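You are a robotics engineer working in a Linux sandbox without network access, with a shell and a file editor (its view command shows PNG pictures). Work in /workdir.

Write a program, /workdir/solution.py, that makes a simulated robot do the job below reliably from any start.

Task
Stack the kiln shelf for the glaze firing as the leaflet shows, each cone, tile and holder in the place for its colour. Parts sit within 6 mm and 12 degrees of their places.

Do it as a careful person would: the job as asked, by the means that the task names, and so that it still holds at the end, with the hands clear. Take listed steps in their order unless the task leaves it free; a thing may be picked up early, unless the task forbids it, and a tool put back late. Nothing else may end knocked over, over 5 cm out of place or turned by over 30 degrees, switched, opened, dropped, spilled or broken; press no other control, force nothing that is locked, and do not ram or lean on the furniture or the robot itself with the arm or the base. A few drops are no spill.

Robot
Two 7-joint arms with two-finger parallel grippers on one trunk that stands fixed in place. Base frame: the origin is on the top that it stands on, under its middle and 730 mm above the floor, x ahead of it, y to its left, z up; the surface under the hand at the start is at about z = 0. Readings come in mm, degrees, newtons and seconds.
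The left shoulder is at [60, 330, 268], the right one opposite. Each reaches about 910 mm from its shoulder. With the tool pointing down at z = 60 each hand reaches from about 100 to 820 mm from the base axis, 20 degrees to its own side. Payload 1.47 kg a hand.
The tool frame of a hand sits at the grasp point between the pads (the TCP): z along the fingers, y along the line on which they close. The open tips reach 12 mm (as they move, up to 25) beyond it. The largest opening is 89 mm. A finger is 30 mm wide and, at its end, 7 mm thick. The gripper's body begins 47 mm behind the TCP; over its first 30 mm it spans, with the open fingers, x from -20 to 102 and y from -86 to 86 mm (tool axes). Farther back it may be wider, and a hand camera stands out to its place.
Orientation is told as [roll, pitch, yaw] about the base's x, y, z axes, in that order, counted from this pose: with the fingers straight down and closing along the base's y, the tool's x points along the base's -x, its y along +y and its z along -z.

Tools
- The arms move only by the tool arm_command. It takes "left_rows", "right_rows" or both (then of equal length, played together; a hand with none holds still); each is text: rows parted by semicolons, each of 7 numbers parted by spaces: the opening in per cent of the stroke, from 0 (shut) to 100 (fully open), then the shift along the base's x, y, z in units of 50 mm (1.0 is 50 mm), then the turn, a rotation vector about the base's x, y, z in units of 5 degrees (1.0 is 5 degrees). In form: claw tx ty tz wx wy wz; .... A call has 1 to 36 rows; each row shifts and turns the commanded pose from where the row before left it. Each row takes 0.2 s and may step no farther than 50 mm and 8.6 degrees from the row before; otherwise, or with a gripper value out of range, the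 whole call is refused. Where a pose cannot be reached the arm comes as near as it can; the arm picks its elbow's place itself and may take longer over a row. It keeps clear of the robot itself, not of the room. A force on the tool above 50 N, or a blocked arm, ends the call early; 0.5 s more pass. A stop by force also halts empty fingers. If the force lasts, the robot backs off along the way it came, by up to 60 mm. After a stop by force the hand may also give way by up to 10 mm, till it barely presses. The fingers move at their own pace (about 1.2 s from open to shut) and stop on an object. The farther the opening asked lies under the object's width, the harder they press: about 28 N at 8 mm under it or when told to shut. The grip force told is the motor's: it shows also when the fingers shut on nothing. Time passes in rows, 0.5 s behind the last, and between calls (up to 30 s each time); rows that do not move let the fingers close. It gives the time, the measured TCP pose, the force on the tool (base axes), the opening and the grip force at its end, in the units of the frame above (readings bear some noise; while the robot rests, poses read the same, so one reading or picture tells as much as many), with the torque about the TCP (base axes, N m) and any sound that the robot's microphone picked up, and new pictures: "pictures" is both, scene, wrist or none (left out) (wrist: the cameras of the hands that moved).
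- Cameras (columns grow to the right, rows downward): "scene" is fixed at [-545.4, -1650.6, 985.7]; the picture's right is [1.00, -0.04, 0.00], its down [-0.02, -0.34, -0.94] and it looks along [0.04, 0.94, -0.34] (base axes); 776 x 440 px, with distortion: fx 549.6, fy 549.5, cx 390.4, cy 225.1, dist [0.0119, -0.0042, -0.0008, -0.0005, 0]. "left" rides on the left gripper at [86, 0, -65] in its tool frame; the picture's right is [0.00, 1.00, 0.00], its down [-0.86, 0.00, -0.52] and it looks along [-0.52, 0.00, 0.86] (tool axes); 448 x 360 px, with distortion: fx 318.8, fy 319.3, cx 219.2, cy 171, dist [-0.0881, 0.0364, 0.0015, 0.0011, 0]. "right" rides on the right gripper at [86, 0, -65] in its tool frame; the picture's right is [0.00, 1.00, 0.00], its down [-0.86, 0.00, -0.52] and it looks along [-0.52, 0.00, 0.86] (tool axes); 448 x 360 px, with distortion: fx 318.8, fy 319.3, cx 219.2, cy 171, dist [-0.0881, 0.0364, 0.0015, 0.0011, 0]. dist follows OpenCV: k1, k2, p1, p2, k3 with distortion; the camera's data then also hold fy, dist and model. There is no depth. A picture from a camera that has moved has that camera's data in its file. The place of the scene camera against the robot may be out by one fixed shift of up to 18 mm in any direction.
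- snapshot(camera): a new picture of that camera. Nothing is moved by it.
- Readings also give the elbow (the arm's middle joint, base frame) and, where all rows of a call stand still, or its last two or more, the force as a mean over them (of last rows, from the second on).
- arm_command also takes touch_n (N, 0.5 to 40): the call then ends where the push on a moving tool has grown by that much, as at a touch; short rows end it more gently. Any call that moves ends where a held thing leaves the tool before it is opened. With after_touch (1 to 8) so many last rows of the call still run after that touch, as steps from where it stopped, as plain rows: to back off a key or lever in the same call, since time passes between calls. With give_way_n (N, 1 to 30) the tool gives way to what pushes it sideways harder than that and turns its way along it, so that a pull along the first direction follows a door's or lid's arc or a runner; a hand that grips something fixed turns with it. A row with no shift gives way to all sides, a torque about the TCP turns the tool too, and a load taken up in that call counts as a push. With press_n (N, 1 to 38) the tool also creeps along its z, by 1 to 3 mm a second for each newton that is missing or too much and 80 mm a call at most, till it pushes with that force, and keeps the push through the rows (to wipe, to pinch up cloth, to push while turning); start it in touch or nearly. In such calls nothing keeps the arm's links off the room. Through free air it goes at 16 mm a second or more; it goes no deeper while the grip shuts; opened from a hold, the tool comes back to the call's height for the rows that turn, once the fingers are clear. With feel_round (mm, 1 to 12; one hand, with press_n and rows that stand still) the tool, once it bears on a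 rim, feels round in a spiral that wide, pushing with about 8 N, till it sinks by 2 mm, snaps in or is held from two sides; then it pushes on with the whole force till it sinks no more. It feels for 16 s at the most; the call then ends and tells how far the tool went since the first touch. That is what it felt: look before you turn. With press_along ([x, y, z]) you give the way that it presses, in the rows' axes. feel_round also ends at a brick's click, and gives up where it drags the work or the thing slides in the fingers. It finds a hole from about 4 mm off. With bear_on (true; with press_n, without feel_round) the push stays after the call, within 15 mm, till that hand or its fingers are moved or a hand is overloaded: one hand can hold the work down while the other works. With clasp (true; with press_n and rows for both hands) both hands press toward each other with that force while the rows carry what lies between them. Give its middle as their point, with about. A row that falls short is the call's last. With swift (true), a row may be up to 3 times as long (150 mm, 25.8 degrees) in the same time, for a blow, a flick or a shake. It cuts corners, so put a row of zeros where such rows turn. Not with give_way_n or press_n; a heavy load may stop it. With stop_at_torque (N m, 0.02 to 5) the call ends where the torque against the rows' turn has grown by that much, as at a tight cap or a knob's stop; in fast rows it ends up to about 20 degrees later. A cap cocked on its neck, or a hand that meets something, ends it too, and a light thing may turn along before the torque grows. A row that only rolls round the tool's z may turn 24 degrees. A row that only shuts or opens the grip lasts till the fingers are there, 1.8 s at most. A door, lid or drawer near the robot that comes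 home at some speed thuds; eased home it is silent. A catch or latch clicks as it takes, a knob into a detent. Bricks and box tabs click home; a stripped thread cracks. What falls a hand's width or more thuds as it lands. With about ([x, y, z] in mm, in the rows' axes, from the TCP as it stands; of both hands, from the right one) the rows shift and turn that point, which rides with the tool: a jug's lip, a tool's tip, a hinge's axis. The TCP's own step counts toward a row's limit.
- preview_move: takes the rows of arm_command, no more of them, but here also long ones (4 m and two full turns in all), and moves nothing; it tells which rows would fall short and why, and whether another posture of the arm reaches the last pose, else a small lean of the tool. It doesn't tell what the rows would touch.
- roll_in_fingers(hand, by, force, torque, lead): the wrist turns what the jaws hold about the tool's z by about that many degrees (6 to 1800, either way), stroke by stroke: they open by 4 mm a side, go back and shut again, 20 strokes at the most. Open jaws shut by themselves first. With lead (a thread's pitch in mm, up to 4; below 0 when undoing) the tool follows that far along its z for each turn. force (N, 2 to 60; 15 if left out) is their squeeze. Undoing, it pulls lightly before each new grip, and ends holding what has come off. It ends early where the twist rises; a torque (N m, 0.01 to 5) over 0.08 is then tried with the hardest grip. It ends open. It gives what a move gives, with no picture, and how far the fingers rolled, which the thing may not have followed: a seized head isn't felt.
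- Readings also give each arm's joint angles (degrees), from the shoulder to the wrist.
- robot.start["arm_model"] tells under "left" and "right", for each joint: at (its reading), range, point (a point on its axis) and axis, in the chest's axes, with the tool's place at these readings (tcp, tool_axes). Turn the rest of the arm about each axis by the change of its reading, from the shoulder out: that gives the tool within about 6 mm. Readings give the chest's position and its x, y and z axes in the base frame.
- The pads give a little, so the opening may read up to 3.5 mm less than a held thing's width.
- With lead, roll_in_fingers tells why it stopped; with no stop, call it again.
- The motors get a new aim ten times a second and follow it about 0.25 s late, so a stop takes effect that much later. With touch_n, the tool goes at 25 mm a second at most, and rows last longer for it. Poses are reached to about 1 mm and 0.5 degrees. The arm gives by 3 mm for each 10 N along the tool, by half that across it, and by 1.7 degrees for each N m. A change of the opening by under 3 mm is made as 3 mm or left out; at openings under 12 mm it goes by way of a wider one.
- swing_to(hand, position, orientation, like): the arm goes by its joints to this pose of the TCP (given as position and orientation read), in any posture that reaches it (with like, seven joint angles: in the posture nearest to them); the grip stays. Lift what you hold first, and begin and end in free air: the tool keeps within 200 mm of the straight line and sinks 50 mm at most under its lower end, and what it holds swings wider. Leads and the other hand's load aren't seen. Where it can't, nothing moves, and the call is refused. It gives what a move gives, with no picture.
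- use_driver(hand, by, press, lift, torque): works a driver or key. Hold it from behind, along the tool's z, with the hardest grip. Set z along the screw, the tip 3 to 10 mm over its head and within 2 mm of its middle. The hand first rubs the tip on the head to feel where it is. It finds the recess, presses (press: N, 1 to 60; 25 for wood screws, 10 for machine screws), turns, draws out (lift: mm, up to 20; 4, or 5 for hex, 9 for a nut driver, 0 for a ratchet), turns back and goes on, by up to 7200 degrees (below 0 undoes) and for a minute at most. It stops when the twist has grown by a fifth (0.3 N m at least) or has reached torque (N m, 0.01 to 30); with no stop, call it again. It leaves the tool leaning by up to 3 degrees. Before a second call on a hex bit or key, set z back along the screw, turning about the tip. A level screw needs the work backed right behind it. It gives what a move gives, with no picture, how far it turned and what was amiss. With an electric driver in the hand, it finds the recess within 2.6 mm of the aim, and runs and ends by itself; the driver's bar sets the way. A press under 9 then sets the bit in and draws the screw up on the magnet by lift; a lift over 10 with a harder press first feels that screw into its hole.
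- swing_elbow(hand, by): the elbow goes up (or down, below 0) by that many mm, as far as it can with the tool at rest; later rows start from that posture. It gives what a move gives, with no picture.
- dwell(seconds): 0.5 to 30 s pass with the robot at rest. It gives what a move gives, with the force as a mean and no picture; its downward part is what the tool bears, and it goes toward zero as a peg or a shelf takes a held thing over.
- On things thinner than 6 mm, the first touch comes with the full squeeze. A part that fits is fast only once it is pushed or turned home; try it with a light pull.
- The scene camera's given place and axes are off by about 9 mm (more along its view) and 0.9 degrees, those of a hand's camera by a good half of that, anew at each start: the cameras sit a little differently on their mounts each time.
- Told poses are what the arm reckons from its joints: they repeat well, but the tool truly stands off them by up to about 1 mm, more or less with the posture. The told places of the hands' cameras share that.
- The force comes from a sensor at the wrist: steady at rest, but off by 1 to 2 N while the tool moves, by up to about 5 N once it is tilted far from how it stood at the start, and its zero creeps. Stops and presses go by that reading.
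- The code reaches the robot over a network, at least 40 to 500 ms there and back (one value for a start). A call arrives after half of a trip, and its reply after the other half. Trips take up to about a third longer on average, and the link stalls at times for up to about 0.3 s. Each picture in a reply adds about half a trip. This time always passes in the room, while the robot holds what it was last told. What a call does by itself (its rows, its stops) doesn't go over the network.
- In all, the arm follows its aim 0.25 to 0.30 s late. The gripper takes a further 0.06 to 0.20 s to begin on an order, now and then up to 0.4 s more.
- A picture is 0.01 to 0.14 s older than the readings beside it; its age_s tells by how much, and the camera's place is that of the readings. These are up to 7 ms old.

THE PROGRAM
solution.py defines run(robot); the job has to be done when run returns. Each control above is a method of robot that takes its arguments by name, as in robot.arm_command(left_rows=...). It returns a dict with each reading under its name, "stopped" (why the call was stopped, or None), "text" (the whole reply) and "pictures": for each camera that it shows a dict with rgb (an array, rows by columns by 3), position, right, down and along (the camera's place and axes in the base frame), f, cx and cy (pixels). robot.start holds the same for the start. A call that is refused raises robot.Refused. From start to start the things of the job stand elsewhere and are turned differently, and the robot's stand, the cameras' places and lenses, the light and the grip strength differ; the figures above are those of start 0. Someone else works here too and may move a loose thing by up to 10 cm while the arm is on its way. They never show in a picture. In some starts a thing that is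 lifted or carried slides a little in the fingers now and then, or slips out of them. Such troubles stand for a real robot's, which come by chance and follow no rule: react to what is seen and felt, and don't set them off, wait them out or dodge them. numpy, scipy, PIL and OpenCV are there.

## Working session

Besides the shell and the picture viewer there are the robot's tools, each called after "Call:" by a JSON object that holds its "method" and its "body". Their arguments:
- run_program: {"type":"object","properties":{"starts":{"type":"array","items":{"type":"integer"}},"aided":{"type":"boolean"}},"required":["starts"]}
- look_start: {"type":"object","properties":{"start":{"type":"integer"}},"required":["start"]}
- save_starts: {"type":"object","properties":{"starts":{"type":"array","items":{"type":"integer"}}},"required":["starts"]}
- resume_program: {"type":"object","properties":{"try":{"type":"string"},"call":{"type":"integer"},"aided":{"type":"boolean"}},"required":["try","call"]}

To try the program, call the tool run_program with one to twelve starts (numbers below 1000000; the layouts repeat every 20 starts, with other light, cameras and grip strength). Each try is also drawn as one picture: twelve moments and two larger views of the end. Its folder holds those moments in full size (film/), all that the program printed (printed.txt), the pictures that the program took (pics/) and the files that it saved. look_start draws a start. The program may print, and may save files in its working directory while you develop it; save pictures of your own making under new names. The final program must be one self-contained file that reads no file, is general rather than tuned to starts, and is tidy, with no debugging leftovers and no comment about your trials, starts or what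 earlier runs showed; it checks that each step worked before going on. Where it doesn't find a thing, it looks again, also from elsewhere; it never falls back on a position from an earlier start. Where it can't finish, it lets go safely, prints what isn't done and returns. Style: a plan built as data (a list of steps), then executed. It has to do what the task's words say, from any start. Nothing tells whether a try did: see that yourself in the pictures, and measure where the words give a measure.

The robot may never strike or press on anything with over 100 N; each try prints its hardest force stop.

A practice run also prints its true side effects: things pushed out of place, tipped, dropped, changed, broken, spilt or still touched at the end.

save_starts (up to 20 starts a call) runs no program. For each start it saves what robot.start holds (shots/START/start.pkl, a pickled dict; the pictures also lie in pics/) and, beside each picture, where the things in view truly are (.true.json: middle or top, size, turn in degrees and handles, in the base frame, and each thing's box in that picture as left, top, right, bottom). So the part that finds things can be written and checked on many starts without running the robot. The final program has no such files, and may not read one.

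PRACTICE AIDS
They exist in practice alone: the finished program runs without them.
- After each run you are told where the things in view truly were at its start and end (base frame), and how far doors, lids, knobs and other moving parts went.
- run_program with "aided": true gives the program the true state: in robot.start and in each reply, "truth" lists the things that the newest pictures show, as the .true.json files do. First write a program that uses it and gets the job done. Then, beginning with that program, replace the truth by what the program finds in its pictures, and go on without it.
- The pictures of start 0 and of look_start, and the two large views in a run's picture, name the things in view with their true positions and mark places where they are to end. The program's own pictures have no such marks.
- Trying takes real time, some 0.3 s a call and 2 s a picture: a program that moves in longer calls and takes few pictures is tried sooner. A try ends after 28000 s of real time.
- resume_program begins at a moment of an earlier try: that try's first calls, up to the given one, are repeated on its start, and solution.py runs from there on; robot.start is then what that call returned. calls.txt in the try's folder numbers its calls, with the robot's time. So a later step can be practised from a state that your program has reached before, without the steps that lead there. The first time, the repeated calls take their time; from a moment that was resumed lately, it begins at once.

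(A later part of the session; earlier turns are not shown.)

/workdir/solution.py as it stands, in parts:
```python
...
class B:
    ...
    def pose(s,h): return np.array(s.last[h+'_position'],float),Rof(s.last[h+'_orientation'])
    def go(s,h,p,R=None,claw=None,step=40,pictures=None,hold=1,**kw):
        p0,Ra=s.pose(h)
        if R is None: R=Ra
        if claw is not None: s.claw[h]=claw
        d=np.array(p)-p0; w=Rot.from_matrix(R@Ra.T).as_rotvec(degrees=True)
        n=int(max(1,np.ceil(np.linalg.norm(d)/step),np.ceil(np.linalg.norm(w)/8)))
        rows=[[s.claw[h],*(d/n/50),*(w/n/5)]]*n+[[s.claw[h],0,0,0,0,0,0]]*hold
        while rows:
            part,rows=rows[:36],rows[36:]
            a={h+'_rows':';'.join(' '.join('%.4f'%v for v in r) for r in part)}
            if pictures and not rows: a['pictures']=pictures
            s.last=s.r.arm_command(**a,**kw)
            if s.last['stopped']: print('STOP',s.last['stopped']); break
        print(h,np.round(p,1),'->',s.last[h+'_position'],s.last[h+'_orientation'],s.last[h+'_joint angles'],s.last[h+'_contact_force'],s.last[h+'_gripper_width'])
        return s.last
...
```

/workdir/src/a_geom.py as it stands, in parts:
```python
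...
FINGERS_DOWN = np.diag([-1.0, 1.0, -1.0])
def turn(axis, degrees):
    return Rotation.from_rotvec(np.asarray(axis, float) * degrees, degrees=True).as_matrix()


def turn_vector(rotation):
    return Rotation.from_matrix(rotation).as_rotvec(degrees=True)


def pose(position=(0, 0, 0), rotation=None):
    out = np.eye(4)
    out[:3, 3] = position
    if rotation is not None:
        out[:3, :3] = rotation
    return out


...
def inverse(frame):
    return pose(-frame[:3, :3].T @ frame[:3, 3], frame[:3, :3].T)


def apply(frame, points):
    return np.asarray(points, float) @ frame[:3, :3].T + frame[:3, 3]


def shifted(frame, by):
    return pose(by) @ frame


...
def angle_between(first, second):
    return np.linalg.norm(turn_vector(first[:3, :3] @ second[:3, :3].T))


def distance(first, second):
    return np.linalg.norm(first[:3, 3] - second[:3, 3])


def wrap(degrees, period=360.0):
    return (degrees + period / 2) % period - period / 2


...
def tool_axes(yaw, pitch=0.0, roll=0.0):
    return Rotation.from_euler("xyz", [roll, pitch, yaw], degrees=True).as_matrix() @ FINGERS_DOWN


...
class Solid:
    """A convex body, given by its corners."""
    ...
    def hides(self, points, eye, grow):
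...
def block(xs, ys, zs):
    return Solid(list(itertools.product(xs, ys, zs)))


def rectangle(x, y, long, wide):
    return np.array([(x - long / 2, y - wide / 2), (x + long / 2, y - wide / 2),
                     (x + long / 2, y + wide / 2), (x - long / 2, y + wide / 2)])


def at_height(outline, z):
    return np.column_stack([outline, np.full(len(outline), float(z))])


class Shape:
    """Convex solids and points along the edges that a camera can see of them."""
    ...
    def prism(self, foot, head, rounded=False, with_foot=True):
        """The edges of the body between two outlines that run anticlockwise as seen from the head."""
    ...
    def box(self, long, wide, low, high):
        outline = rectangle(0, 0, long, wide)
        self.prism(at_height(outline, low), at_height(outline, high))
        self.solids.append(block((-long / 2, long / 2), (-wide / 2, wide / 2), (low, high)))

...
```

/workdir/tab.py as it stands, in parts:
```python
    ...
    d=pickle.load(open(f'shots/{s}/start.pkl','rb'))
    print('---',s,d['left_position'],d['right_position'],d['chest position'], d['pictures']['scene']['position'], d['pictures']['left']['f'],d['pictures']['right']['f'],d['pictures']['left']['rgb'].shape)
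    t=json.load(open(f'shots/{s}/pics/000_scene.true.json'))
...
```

View /workdir/pics/m.png

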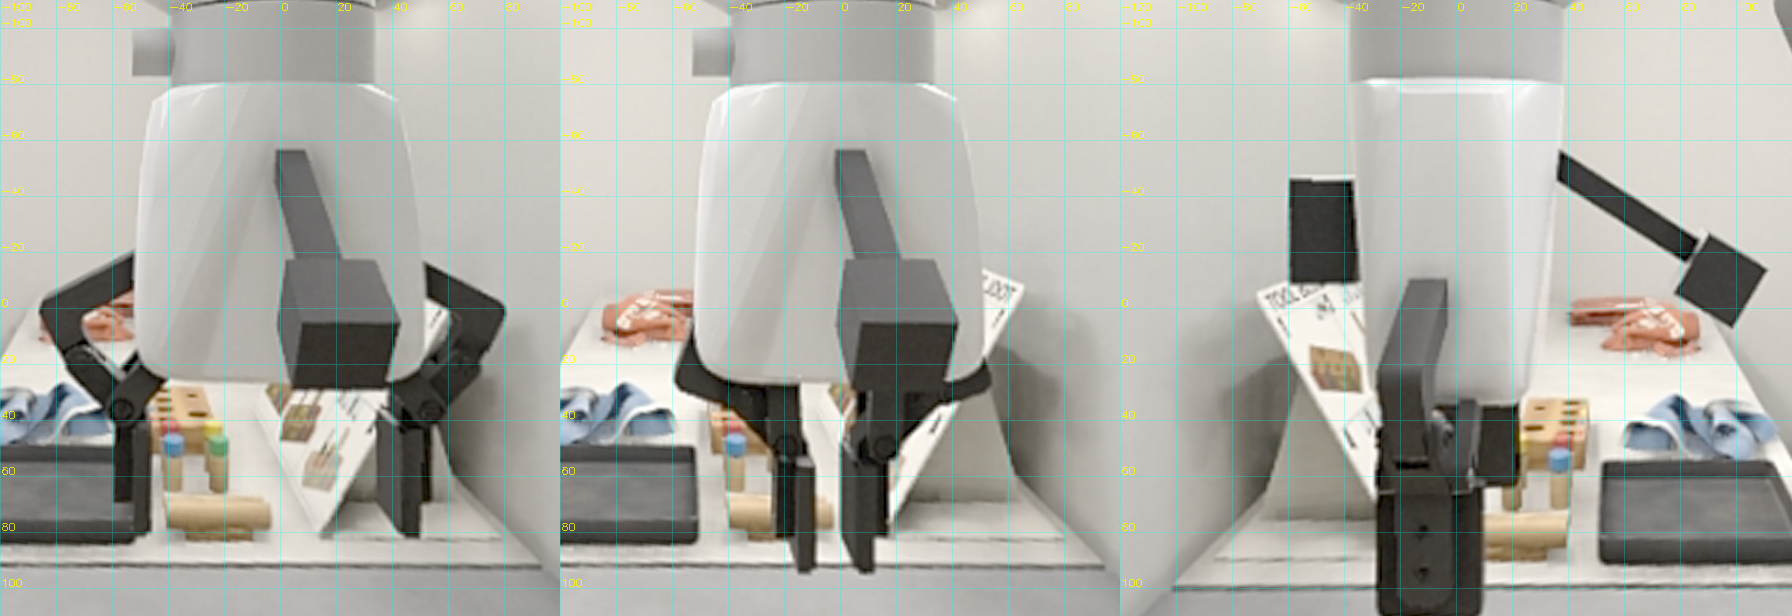

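```bash
cd /workdir; cat > src/b_parts.py <<'E'


# ---------------------------------------------------------------- the parts
# Each part's origin is under its middle, and its axes are the shelf's when it stands in its place.

BOARD_TOP = 12.0
SHELF_THICK = 12.0
PROP_HEIGHT = 55.0
BAT_THICK = 10.0
SETTER_HEIGHT = 18.0
SETTER_FLOOR = 6.0
BRIDGE_X, PROP_Y, SETTER_X = 60.0, 80.0, -55.0
SOCKET_Y = {"pink": 68.0, "yellow": 37.0, "white": 6.0}
SLOT_Y = {"blue": -30.0, "green": -64.0}


def shelf_shape():
    shape = Shape(6.0)
    shape.solids.append(block((-95, 95), (-95, 95), (0, SHELF_THICK)))
    for mark in (rectangle(SETTER_X, 0, 47, 172), rectangle(BRIDGE_X, PROP_Y, 58, 26), rectangle(BRIDGE_X, -PROP_Y, 58, 26)):
        shape.mark(at_height(mark, SHELF_THICK + 0.2))
    return shape


def prop_shape():
    shape = Shape(3.0)
    half = np.array([(28, -12), (28, 12), (16, 12), (16, 8), (-16, 8), (-16, 12)], float)
    outline = np.vstack([half, -half])
    shape.prism(at_height(outline, 0), at_height(outline, PROP_HEIGHT))
    for xs, ys in (((16, 28), (-12, 12)), ((-28, -16), (-12, 12)), ((-27, 27), (-8, 8))):
        shape.solids.append(block(xs, ys, (0, PROP_HEIGHT)))
    return shape


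def bat_shape():
    shape = Shape(5.0)
    shape.box(58, 190, 0, BAT_THICK)
    return shape


def setter_shape():
    shape = Shape(3.0)
    shape.box(45, 170, 0, SETTER_HEIGHT)
    for y in SOCKET_Y.values():
        shape.mark(at_height(rectangle(0, y, 16.6, 16.6), SETTER_HEIGHT))
    for y in SLOT_Y.values():
        shape.mark(at_height(rectangle(0, y, 37.6, 7.6), SETTER_HEIGHT))
    return shape


def holder_shape():
    shape = Shape(4.0)
    big = [(27.4, 0), (32.4, 2.5), (35.4, 8), (36.7, 15), (36.7, 22), (34.9, 29), (31.4, 35), (25.9, 39),
           (19.4, 40.3), (12.4, 38.7), (6.9, 34), (3.4, 27.5), (1.9, 20), (2.4, 13), (4.4, 4.5)]
    small = [(-15.6, 4.5), (-15.6, 14), (-17.1, 20.5), (-21.1, 24.8), (-26.6, 26.2), (-32.1, 24),
             (-35.6, 19.5), (-36.6, 14), (-35.1, 8), (-31.6, 3), (-25.6, 0)]
    slab = [(27.4, 0), (27.4, 4.5), (-25.6, 4.5), (-25.6, 0)]
    big_hole = [(29, 6), (31.9, 15), (31.4, 23), (28.4, 31), (23.4, 35), (18.9, 35.8), (13.4, 34), (8.4, 28), (6.4, 20), (8, 11)]
    small_hole = [(-20.6, 8), (-20.6, 15), (-22.6, 20), (-25.6, 22), (-29.6, 20), (-31.9, 14), (-30.6, 8)]

    def end(profile, x):
        return np.column_stack([np.full(len(profile), float(x)), profile])

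    shape.prism(end(big + small, -30), end(big + small, 30), rounded=True)
    for profile in (big, small, slab):
        shape.solids.append(Solid(np.vstack([end(profile, -30), end(profile, 30)])))
    for hole, side in itertools.product((big_hole, small_hole), (-1, 1)):
        shape.mark(end(hole, 30 * side), X * side)
    return shape


def cone_shape():
    shape = Shape(1.8)
    shape.box(15, 15, 0, 23.5)
    triangle = np.array([(-1, 0), (0.5, -0.866), (0.5, 0.866)])
    foot, tip = at_height(7 * triangle, 23.5), at_height(2.3 * triangle, 66)
    shape.prism(foot, tip, with_foot=False)
    shape.solids.append(Solid(np.vstack([foot, tip])))
    return shape


def tile_shape():
    shape = Shape(2.0)
    glazed = rectangle(0, 0, 36, 6)
    shape.prism(at_height(glazed, 18), at_height(glazed, 60))
    shape.solids.append(block((-18, 18), (-3, 3), (0, 60)))
    return shape


# ---------------------------------------------------------------- the gripper (tool axes)

STROKE = 88.9
CAMERA_AT = np.array([86.0, 0.0, -65.0])
CAMERA_LOOKS = np.array([-0.5165, 0.0, 0.8563])
LINK = 55.0


def tip_reach(opening):
    """How far the finger tips stand beyond the TCP: they ride on a linkage."""
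    return np.sqrt(LINK ** 2 - (opening / 2 - 9) ** 2) - 29.9


def extruded(profile, xs, side=1):
    return Solid([(x, side * y, z) for y, z in profile for x in xs])


def finger_solids(opening, grow=0.0):
    pad, tip = opening / 2, tip_reach(opening)
    knuckle = np.arcsin((pad - 9) / LINK) + np.radians(26.5)
    blade = [(pad, tip + grow), (pad + 7 + grow, tip + grow), (pad + 13 + grow, tip - 12),
             (pad + 26, tip - 42), (pad, tip - 42)]
    links = [(pad, tip - 42), (pad + 26, tip - 42), (pad + 35, tip - 58), (pad, tip - 58), (20, -76), (42, -96),
             (35 + 54 * np.sin(knuckle), -91 + 54 * np.cos(knuckle))]
    return [extruded(profile, (-wide - grow, wide + grow), side)
            for side in (-1, 1) for profile, wide in ((blade, 15.5), (links, 17))]


HAND_BODY = [Solid([(x * sx, y * sy, z) for x, y, z in ((26, 50, -45), (39, 52, -150), (48, 52, -165), (48, 52, -260))
                    for sx in (-1, 1) for sy in (-1, 1)]),
             extruded([(-13, -62), (13, -62), (13, -98), (-13, -98)], (73, 109)),
             Solid([(x, y, z) for x, z in ((35, -112), (35, -128), (80, -84), (80, -100)) for y in (-6, 6)])]
E
cat > src/c_vision.py <<'E'


# ---------------------------------------------------------------- pictures

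OPPONENT = np.array([[0.33, 0.34, 0.33], [1.0, -1.0, 0.0], [0.5, 0.5, -1.0]], np.float32)


@dataclass
class Camera:
    """What is learned about a hand camera: how it truly sits, and its colour cast."""
    mount: np.ndarray = field(default_factory=pose)
    cast: np.ndarray = field(default_factory=lambda: np.zeros(2, np.float32))


class View:
    """One picture of a hand camera."""

    def __init__(self, picture, camera, tool, opening):
        self.camera, self.tool = camera, tool
        axes = np.column_stack([picture["right"], picture["down"], picture["along"]])
        self.told = pose(picture["position"], Rotation.from_matrix(axes).as_matrix())
        self.focal = np.array([picture["f"], picture.get("fy", picture["f"])])
        self.middle = np.array([picture["cx"], picture["cy"]])
        self.lens = np.array(picture.get("dist", np.zeros(5)), float)
        self.rgb = np.asarray(picture["rgb"], np.float32)
        self.size = np.array(self.rgb.shape[1::-1])
        self.channels = cv2.GaussianBlur(self.rgb @ OPPONENT.T, (0, 0), 0.6)
        logs = np.log(cv2.GaussianBlur(self.rgb, (0, 0), 0.9) + 6)
        self.tint = np.dstack([logs[..., 0] - logs[..., 1], logs[..., 2] - logs[..., 1]])
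        self.grain = float(np.median(np.linalg.norm(np.diff(self.channels, axis=1), axis=2)))
        self.fingers = finger_solids(opening + 1.0, grow=2.0)
        self.matches = {}

    @property
    def frame(self):
        return self.told @ self.camera.mount

    @property
    def eye(self):
        return self.frame[:3, 3]

    def project(self, points, frame=None):
        local = apply(inverse(self.frame if frame is None else frame), points)
        flat = local[..., :2] / np.maximum(local[..., 2:], 1e-3)
        x, y = np.clip(flat[..., 0], -1.4, 1.4), np.clip(flat[..., 1], -1.4, 1.4)
        k1, k2, p1, p2, k3 = self.lens
        square = x * x + y * y
        gain = 1 + square * (k1 + square * (k2 + square * k3))
        bent = np.stack([x * gain + 2 * p1 * x * y + p2 * (square + 2 * x * x),
                         y * gain + p1 * (square + 2 * y * y) + 2 * p2 * x * y], axis=-1)
        return bent * self.focal + self.middle

    def shows(self, points, blockers=()):
        """Which points lie in the picture, behind neither the fingers nor the given things."""
        pixels = self.project(points)
        shown = np.all((pixels > 4) & (pixels < self.size - 5), axis=1)
        hiding = [(self.fingers, self.tool, 0.0)] + [(thing.shape.solids, thing.pose, thing.halo) for thing in blockers]
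        for solids, frame, grow in hiding:
            back = inverse(frame)
            local, eye = apply(back, points), apply(back, self.eye)
            for solid in solids:
                if shown.any():
                    shown[shown] = ~solid.hides(local[shown], eye, grow)
        return shown

    def likeness(self, colour):
        """How well each pixel matches a colour, from 0 to 1."""
        if colour not in self.matches:
            self.matches[colour] = colour_match(self.tint - self.camera.cast, self.channels[..., 0], colour)
        return self.matches[colour]


def sample(image, pixels):
    """The image at these pixels (rows of them), read between its own."""
    pixels = pixels.astype(np.float32)
    return cv2.remap(image, pixels[..., 0], pixels[..., 1], cv2.INTER_CUBIC, borderMode=cv2.BORDER_REPLICATE)


class Floor:
    """A grid on a level plane, onto which pictures are laid."""

    def __init__(self, low, high, step):
        self.step = step
        self.xy = np.stack(np.meshgrid(np.arange(low[0], high[0], step), np.arange(low[1], high[1], step), indexing="ij"), axis=-1)

    def lay(self, view, image, z):
        pixels = view.project(np.dstack([self.xy, np.full(self.xy.shape[:2], z)]))
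        seen = np.all((pixels > 2) & (pixels < view.size - 3), axis=2)
        fingers = np.zeros(view.rgb.shape[:2], np.float32)
        for solid in view.fingers:
            outline = view.project(apply(view.tool, solid.corners))
            cv2.fillConvexPoly(fingers, cv2.convexHull(outline.round().astype(np.int32)), 1.0)
        return sample(image, pixels), seen & (sample(fingers, pixels) < 0.1)

    def peaks(self, score, count, apart):
        score, cells = score.copy(), []
        for _ in range(count):
            cell = np.unravel_index(score.argmax(), score.shape)
            if score[cell] <= 0:
                break
            cells.append(cell)
            score[np.linalg.norm(self.xy - self.xy[cell], axis=2) < apart] = 0
        return cells
E
cat > src/e_arm.py <<'E'


# ---------------------------------------------------------------- the arms

SIDES = {"left": 1, "right": -1}


class Trouble(Exception):
    """A move or a check that did not come out as it should."""


def heading(frame):
    """The yaw of a tool pose, and the lean that is left when the yaw is taken out."""
    spin = Rotation.from_matrix(frame[:3, :3] @ FINGERS_DOWN).as_quat()
    yaw = np.degrees(2 * np.arctan2(spin[2], spin[3]))
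    return yaw, turn_vector(turn(Z, -yaw) @ frame[:3, :3] @ FINGERS_DOWN)


def camera_pose(target, away, yaw, pitch):
    """The tool pose from which the hand camera looks at a point."""
    axes = tool_axes(yaw, pitch)
    return pose(np.asarray(target) - axes @ (CAMERA_LOOKS * away + CAMERA_AT), axes)


class Arm:
    def __init__(self, robot, name):
        self.robot, self.name, self.side = robot, name, SIDES[name]
        self.shoulder = np.array(robot.start["chest position"]) + robot.start["arm_model"][name]["point"][0]
        self.camera = Camera()
        self.reply = robot.start
        self.aim = self.tool
        self.asked_opening = STROKE

    @property
    def tool(self):
        roll, pitch, yaw = self.reply[f"{self.name}_orientation"]
        return pose(self.reply[f"{self.name}_position"], tool_axes(yaw, pitch, roll))

    @property
    def opening(self):
        return self.reply[f"{self.name}_gripper_width"]

    def bearing(self, frame):
        out = frame[:3, 3] - self.shoulder
        return np.degrees(np.arctan2(out[1], out[0]))

    def winding(self, frame):
        """How far the wrist is wound at a pose, 0 to 360 degrees; both ends are its stops."""
        return self.side * (heading(frame)[0] - self.bearing(frame)) % 360

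    def between(self, start, end, shares):
        """Poses on the straight way from start to end, turning the way that the wrist can."""
        (yaw, lean), (end_yaw, end_lean) = heading(start), heading(end)
        swing = wrap(end_yaw - yaw)
        if abs(swing) > 50:
            swing = self.side * (self.winding(end) - self.winding(start)) + self.bearing(end) - self.bearing(start)
        return [pose(start[:3, 3] + share * (end[:3, 3] - start[:3, 3]),
                     turn(Z, yaw + share * swing) @ turn(lean + share * (end_lean - lean), 1.0) @ FINGERS_DOWN)
                for share in shares]

    def rows(self, goals, step, swivel):
        rows, at = [], self.aim
        for goal in goals:
            probe = self.between(at, goal, np.linspace(0, 1, 9))
            angle = sum(map(angle_between, probe, probe[1:]))
            count = int(np.ceil(max(distance(at, goal) / step, angle / swivel, 0.5)))
            for point in self.between(at, goal, np.arange(1, count + 1) / count):
                rows.append(np.r_[(point[:3, 3] - at[:3, 3]) / 50, turn_vector(point[:3, :3] @ at[:3, :3].T) / 5])
                at = point
        return rows

    def as_text(self, rows):
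        claw = np.clip(100 * self.asked_opening / STROKE, 0, 100)
        return {f"{self.name}_rows": ";".join(" ".join(f"{v:.5f}" for v in (claw, *row)) for row in rows)}

    def can_reach(self, *goals):
        rows = self.rows(goals, 160.0, 60.0)
        return "fall short" not in self.robot.preview_move(**self.as_text(rows))["text"].replace("none would fall short", "")

    def move(self, *goals, step=40.0, swivel=8.0, opening=None, picture=False, **guard):
        """Goes through the poses in straight lines. Gives why it was stopped, or None."""
        if opening is not None:
            self.asked_opening = opening
        rows = self.rows(goals, step, swivel) + [np.zeros(6)] * (picture or not goals)
        for first in range(0, len(rows), 36):
            last = first + 36 >= len(rows)
            self.reply = self.robot.arm_command(**self.as_text(rows[first:first + 36]), **guard,
                                                **({"pictures": "wrist"} if picture and last else {}))
            if self.reply["stopped"]:
                self.aim = self.tool
                return self.reply["stopped"]
        if goals:
            self.aim = goals[-1]
            if distance(self.aim, self.tool) > 2.0 or angle_between(self.aim, self.tool) > 1.5:
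                self.aim = self.tool
            else:
                self.aim = shifted(self.aim, 0.2 * (self.tool[:3, 3] - self.aim[:3, 3]))
        return None

    def view(self):
        if self.name not in self.reply.get("pictures", {}):
            self.move(picture=True)
        return View(self.reply["pictures"][self.name], self.camera, self.tool, self.opening)
E
cat > dev_survey.py <<'E'


import pickle
def run(robot):
    T={t['name']:t for t in robot.start['truth']}
    S=np.array(T['marked kiln shelf']['centre']);S[2]=24
    arms={n:Arm(robot,n) for n in SIDES}
    log=[]
    def shot(a,goal,tag):
        st=a.move(goal,picture=True)
        print(tag,a.name,round(distance(goal,a.tool),1),round(angle_between(goal,a.tool),1),st,a.reply[a.name+'_joint angles'],round(a.winding(goal)))
        log.append(dict(tag=tag,hand=a.name,pic=a.reply['pictures'][a.name],tool=a.tool,w=a.opening,truth=a.reply['truth']))
    def park(a): a.move(pose((280,470*a.side,330),tool_axes(a.side*120)))
    park(arms['right'])
    for a in arms.values():
        s=a.side
        if s==1:
            shot(a,camera_pose((330,0,24),470,90,25),'over')
            print(robot.preview_move(**a.as_text([np.zeros(6)]))['text'])
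        for i,(yaw,pitch,away) in enumerate([(20,15,280),(90,5,270),(160,20,270),(225,0,270)]):
            shot(a,camera_pose(S,away,s*yaw,pitch),f'cal{i}')
        for i,(dx,dy,yaw,pitch,away) in enumerate([(0,240,180,15,370),(0,240,90,25,370),(30,250,50,5,350)]):
            shot(a,camera_pose(S+[dx,s*dy,0],away,s*yaw,pitch),f'side{i}')
        park(a)
    pickle.dump(log,open('log.pkl','wb'))
E
cat src/a_geom.py src/b_parts.py src/c_vision.py src/e_arm.py dev_survey.py > solution.py; python3 -c "
exec(open('solution.py').read())
for f in (shelf_shape,prop_shape,bat_shape,setter_shape,holder_shape,cone_shape,tile_shape): print(f.__name__,len(f().points))
finger_solids(40)"
```

```text
shelf_shape 130
prop_shape 332
bat_shape 208
setter_shape 448
holder_shape 574
cone_shape 194
tile_shape 168
```

Call:
{"method": "run_program", "body": {"starts": [15,4], "aided": true}}

```text
start 15: the program ran to its end; ended at 53 s after 19 calls; force stops 0; side effects: none; picture: runs/008_start15/film.png
truly, at the start (base frame, mm): kiln prop middle [332.0, 83.0, 40.0], turned -108.0 degrees; narrow kiln bat middle [413.0, 140.0, 27.0], turned -90.0 degrees; test setter middle [144.0, 83.0, 21.0], turned -102.0 degrees; pink witness cone middle [188.0, -280.0, 45.0], turned -90.0 degrees; yellow witness cone middle [188.0, -340.0, 45.0], turned -90.0 degrees; white witness cone middle [188.0, -220.0, 45.0], turned -90.0 degrees; pale blue glaze tile middle [268.0, -315.0, 42.0], turned -90.0 degrees; unfired blue phone holder middle [353.0, -298.0, 32.0], turned 42.0 degrees; pale green glaze tile middle [268.0, -245.0, 42.0], turned -90.0 degrees; unfired green phone holder middle [290.0, -406.0, 30.0], turned -83.0 degrees; glaze load leaflet middle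 [578.0, 195.0, 133.0], turned -90.0 degrees; marked kiln shelf middle [303.0, -75.0, 18.0], turned -90.0 degrees; kiln load ware board middle [303.0, -75.0, 11.0], turned -90.0 degrees; black tray middle [188.0, -825.0, 15.0], turned -90.0 degrees; stout former middle [378.0, -749.0, 21.0], turned -90.0 degrees; former rest middle [378.0, -770.0, 6.0], turned -90.0 degrees
truly, at the end (base frame, mm): kiln prop middle [332.0, 83.0, 40.0], turned -108.0 degrees; kiln prop middle [305.0, 234.0, 40.0], turned 162.0 degrees; narrow kiln bat middle [413.0, 140.0, 27.0], turned -90.0 degrees; test setter middle [144.0, 83.0, 21.0], turned -102.0 degrees; pink witness cone middle [188.0, -280.0, 45.0], turned -90.0 degrees; yellow witness cone middle [188.0, -340.0, 45.0], turned -90.0 degrees; white witness cone middle [188.0, -220.0, 45.0], turned -90.0 degrees; pale blue glaze tile middle [268.0, -315.0, 42.0], turned -90.0 degrees; unfired blue phone holder middle [353.0, -298.0, 32.0], turned 42.0 degrees; pale green glaze tile middle [268.0, -245.0, 42.0], turned -90.0 degrees; unfired green phone holder middle [290.0, -406.0, 30.0], turned -83.0 degrees; stout former middle [378.0, -749.0, 21.0], turned -90.0 degrees
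over left 0.8 0.3 None [24.7, -24.6, 12.8, 119.2, 26.7, 70.8, -58.3] 141
every row is in reach
cal0 left 1.1 0.2 None [36.0, 4.2, 18.4, 115.8, 14.5, 64.9, -112.4] 80
cal1 left 0.6 0.1 None [41.6, 5.9, 19.4, 117.2, 0.7, 52.7, -29.4] 151
cal2 left 0.7 0.4 None [37.8, -8.2, 25.9, 135.2, -16.8, 38.9, 56.0] 220
cal3 left 0.5 0.2 None [30.8, 1.0, 22.0, 122.2, -0.6, 57.0, 98.3] 278
side0 left 0.9 0.1 None [33.1, -41.5, 2.5, 144.9, -7.7, 64.4, 37.8] 211
side1 left 1.4 0.2 None [63.7, -60.4, -34.5, 149.0, -11.3, 69.1, -47.2] 122
side2 left 0.9 0.2 None [83.7, -41.8, -34.2, 140.0, -18.0, 75.7, -69.0] 93
cal0 right 0.7 0.3 None [43.0, -16.5, -2.6, 136.8, 13.1, 68.0, -125.3] 68
cal1 right 0.5 0.3 None [33.4, -18.0, 14.5, 141.3, 10.1, 53.1, -48.5] 140
cal2 right 1.0 0.3 None [18.8, -41.6, 33.8, 158.8, 18.9, 41.0, 16.5] 207
cal3 right 1.4 0.4 None [-7.5, -27.0, 41.9, 142.4, 20.6, 60.0, 65.9] 263
side0 right 1.0 0.4 None [-1.1, -54.5, 3.2, 151.8, 2.9, 67.7, 0.4] 183
side1 right 0.6 0.1 None [30.8, -57.7, -35.3, 144.6, -4.7, 83.4, -80.7] 91
side2 right 0.3 0.4 None [45.4, -53.7, -24.0, 148.1, -14.3, 84.3, -97.3] 65

start 4: the program ran to its end; ended at 37 s after 19 calls; force stops 0; side effects: none; picture: runs/008_start4/film.png
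truly, at the start (base frame, mm): kiln prop middle [347.0, 397.0, 40.0], turned 163.0 degrees; kiln prop middle [361.0, 272.0, 40.0], turned -144.0 degrees; narrow kiln bat middle [463.0, 340.0, 27.0], turned -90.0 degrees; test setter middle [207.0, 234.0, 21.0], turned -88.0 degrees; pink witness cone middle [238.0, -80.0, 45.0], turned -90.0 degrees; yellow witness cone middle [238.0, -140.0, 45.0], turned -90.0 degrees; white witness cone middle [238.0, -20.0, 45.0], turned -90.0 degrees; pale blue glaze tile middle [318.0, -115.0, 42.0], turned -90.0 degrees; unfired blue phone holder middle [428.0, -36.0, 32.0], turned -90.0 degrees; pale green glaze tile middle [318.0, -45.0, 42.0], turned -90.0 degrees; unfired green phone holder middle [395.0, -147.0, 32.0], turned 111.0 degrees; glaze load leaflet middle [628.0, 395.0, 133.0], turned -90.0 degrees; marked kiln shelf middle [353.0, 125.0, 18.0], turned -90.0 degrees; kiln load ware board middle [353.0, 125.0, 11.0], turned -90.0 degrees
truly, at the end (base frame, mm): kiln prop middle [347.0, 397.0, 40.0], turned 163.0 degrees; kiln prop middle [361.0, 272.0, 40.0], turned -144.0 degrees; narrow kiln bat middle [463.0, 340.0, 27.0], turned -90.0 degrees; test setter middle [207.0, 234.0, 21.0], turned -88.0 degrees; pink witness cone middle [238.0, -80.0, 45.0], turned -90.0 degrees; yellow witness cone middle [238.0, -140.0, 45.0], turned -90.0 degrees; white witness cone middle [238.0, -20.0, 45.0], turned -90.0 degrees; pale blue glaze tile middle [318.0, -115.0, 42.0], turned -90.0 degrees; unfired blue phone holder middle [428.0, -36.0, 32.0], turned -90.0 degrees; pale green glaze tile middle [318.0, -45.0, 42.0], turned -90.0 degrees; unfired green phone holder middle [395.0, -147.0, 32.0], turned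 111.0 degrees; marked kiln shelf middle [353.0, 125.0, 18.0], turned -90.0 degrees; kiln load ware board middle [353.0, 125.0, 11.0], turned -90.0 degrees; stout former middle [428.0, -549.0, 21.0], turned -90.0 degrees; black tray middle [238.0, -625.0, 15.0], turned -90.0 degrees; former rest middle [428.0, -570.0, 6.0], turned -90.0 degrees
over left 242.4 174.7 None [156.1, -99.6, -29.9, 115.1, -65.3, 156.4, -175.6] 141
every row is in reach
cal0 left 152.7 115.3 None [156.0, -99.4, -29.9, 115.1, -65.1, 156.4, -175.3] 57
cal1 left 184.9 174.8 None [156.0, -99.4, -29.9, 115.1, -65.1, 156.4, -175.3] 130
cal2 left 154.7 105.2 None [156.0, -99.4, -29.9, 115.1, -65.1, 156.4, -175.3] 195
cal3 left 139.5 40.7 None [156.0, -99.4, -29.9, 115.1, -65.1, 156.4, -175.3] 252
side0 left 142.8 85.0 None [156.0, -99.4, -29.9, 115.1, -65.1, 156.4, -175.3] 174
side1 left 155.2 174.9 None [156.0, -99.4, -29.9, 115.1, -65.1, 156.4, -175.3] 81
side2 left 114.4 145.2 None [156.0, -99.4, -29.9, 115.1, -65.1, 156.4, -175.3] 52
cal0 right 1.0 0.2 None [37.2, 18.3, 17.8, 98.1, 9.7, 69.0, -109.4] 78
cal1 right 23.9 43.6 None [41.2, 15.7, 15.1, 103.0, 8.0, 59.6, -81.4] 149
cal2 right 0.8 0.1 None [53.1, 4.9, 8.6, 121.3, -21.7, 40.6, 56.4] 218
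cal3 right 0.6 0.3 None [48.6, 13.8, 3.3, 105.9, -1.1, 60.5, 97.3] 277
side0 right 0.6 0.1 None [46.1, -26.4, -6.8, 134.7, -14.6, 60.7, 45.7] 213
side1 right 0.5 0.3 None [74.8, -47.1, -41.3, 141.3, -11.3, 60.9, -46.6] 125
side2 right 0.6 0.1 None [94.8, -28.6, -45.7, 129.2, -16.0, 71.1, -72.4] 94
```

```bash
cd /workdir; for R in $(ls -d runs/* | tail -2); do cat $R/printed.txt | cut -c1-200; done
```

```text
over left 0.8 0.3 None [24.7, -24.6, 12.8, 119.2, 26.7, 70.8, -58.3] 141
every row is in reach
cal0 left 1.1 0.2 None [36.0, 4.2, 18.4, 115.8, 14.5, 64.9, -112.4] 80
cal1 left 0.6 0.1 None [41.6, 5.9, 19.4, 117.2, 0.7, 52.7, -29.4] 151
cal2 left 0.7 0.4 None [37.8, -8.2, 25.9, 135.2, -16.8, 38.9, 56.0] 220
cal3 left 0.5 0.2 None [30.8, 1.0, 22.0, 122.2, -0.6, 57.0, 98.3] 278
side0 left 0.9 0.1 None [33.1, -41.5, 2.5, 144.9, -7.7, 64.4, 37.8] 211
side1 left 1.4 0.2 None [63.7, -60.4, -34.5, 149.0, -11.3, 69.1, -47.2] 122
side2 left 0.9 0.2 None [83.7, -41.8, -34.2, 140.0, -18.0, 75.7, -69.0] 93
cal0 right 0.7 0.3 None [43.0, -16.5, -2.6, 136.8, 13.1, 68.0, -125.3] 68
cal1 right 0.5 0.3 None [33.4, -18.0, 14.5, 141.3, 10.1, 53.1, -48.5] 140
cal2 right 1.0 0.3 None [18.8, -41.6, 33.8, 158.8, 18.9, 41.0, 16.5] 207
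cal3 right 1.4 0.4 None [-7.5, -27.0, 41.9, 142.4, 20.6, 60.0, 65.9] 263
side0 right 1.0 0.4 None [-1.1, -54.5, 3.2, 151.8, 2.9, 67.7, 0.4] 183
side1 right 0.6 0.1 None [30.8, -57.7, -35.3, 144.6, -4.7, 83.4, -80.7] 91
side2 right 0.3 0.4 None [45.4, -53.7, -24.0, 148.1, -14.3, 84.3, -97.3] 65
over left 242.4 174.7 None [156.1, -99.6, -29.9, 115.1, -65.3, 156.4, -175.6] 141
every row is in reach
cal0 left 152.7 115.3 None [156.0, -99.4, -29.9, 115.1, -65.1, 156.4, -175.3] 57
cal1 left 184.9 174.8 None [156.0, -99.4, -29.9, 115.1, -65.1, 156.4, -175.3] 130
cal2 left 154.7 105.2 None [156.0, -99.4, -29.9, 115.1, -65.1, 156.4, -175.3] 195
cal3 left 139.5 40.7 None [156.0, -99.4, -29.9, 115.1, -65.1, 156.4, -175.3] 252
side0 left 142.8 85.0 None [156.0, -99.4, -29.9, 115.1, -65.1, 156.4, -175.3] 174
side1 left 155.2 174.9 None [156.0, -99.4, -29.9, 115.1, -65.1, 156.4, -175.3] 81
side2 left 114.4 145.2 None [156.0, -99.4, -29.9, 115.1, -65.1, 156.4, -175.3] 52
cal0 right 1.0 0.2 None [37.2, 18.3, 17.8, 98.1, 9.7, 69.0, -109.4] 78
cal1 right 23.9 43.6 None [41.2, 15.7, 15.1, 103.0, 8.0, 59.6, -81.4] 149
cal2 right 0.8 0.1 None [53.1, 4.9, 8.6, 121.3, -21.7, 40.6, 56.4] 218
cal3 right 0.6 0.3 None [48.6, 13.8, 3.3, 105.9, -1.1, 60.5, 97.3] 277
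side0 right 0.6 0.1 None [46.1, -26.4, -6.8, 134.7, -14.6, 60.7, 45.7] 213
side1 right 0.5 0.3 None [74.8, -47.1, -41.3, 141.3, -11.3, 60.9, -46.6] 125
side2 right 0.6 0.1 None [94.8, -28.6, -45.7, 129.2, -16.0, 71.1, -72.4] 94
```

```bash
cd /workdir; python3 - <<'E'
s=open('src/e_arm.py').read()
a=s.index('    def between(self');b=s.index('    def as_text')
s=s[:a]+'''    def route(self, goals, step, swivel):
        """Poses along straight lines through the goals, turning the way round that the wrist can."""
        points, start = [], self.aim
        by_joint = self.reply[f"{self.name}_joint angles"][6] + 180
        wound = by_joint + wrap(self.winding(start) - by_joint)
        for end in goals:
            (yaw, lean), (end_yaw, end_lean) = heading(start), heading(end)
            swept = self.bearing(end) - self.bearing(start)
            swing = wrap(end_yaw - yaw)
            if abs(swing) > 15 or abs(swept) > 15:
                swing = self.side * (self.winding(end) - wound) + swept
            wound += self.side * (swing - swept)
            angle = abs(swing) + np.linalg.norm(end_lean - lean)
            count = int(np.ceil(max(distance(start, end) / step, angle / swivel, 0.5)))
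            for share in np.arange(1, count + 1) / count:
                points.append(pose(start[:3, 3] + share * (end[:3, 3] - start[:3, 3]),
                                   turn(Z, yaw + share * swing) @ turn(lean + share * (end_lean - lean), 1.0) @ FINGERS_DOWN))
            start = end
        return points

    def rows(self, goals, step, swivel):
        points = [self.aim] + self.route(goals, step, swivel)
        return [np.r_[(end[:3, 3] - start[:3, 3]) / 50, turn_vector(end[:3, :3] @ start[:3, :3].T) / 5]
                for start, end in zip(points, points[1:])]

'''+s[b:]
s=s.replace('''return "fall short" not in self.robot.preview_move(**self.as_text(rows))["text"].replace("none would fall short", "")''','''return "fall short" not in self.robot.preview_move(**self.as_text(rows))["text"]''')
s=s.replace('''    spin = Rotation.from_matrix(frame[:3, :3] @ FINGERS_DOWN).as_quat()''','''    spin = Rotation.from_matrix(frame[:3, :3] @ FINGERS_DOWN).as_quat(canonical=True)''')
open('src/e_arm.py','w').write(s)
s=open('dev_survey.py').read()
s=s.replace("        print(tag,a.name","        if st or distance(goal,a.tool)>2: print(tag,a.name").replace("            print(robot.preview_move(**a.as_text([np.zeros(6)]))['text'])\n","")
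open('dev_survey.py','w').write(s)
E
cat src/a_geom.py src/b_parts.py src/c_vision.py src/e_arm.py dev_survey.py > solution.py
```

```text
(no output)
```

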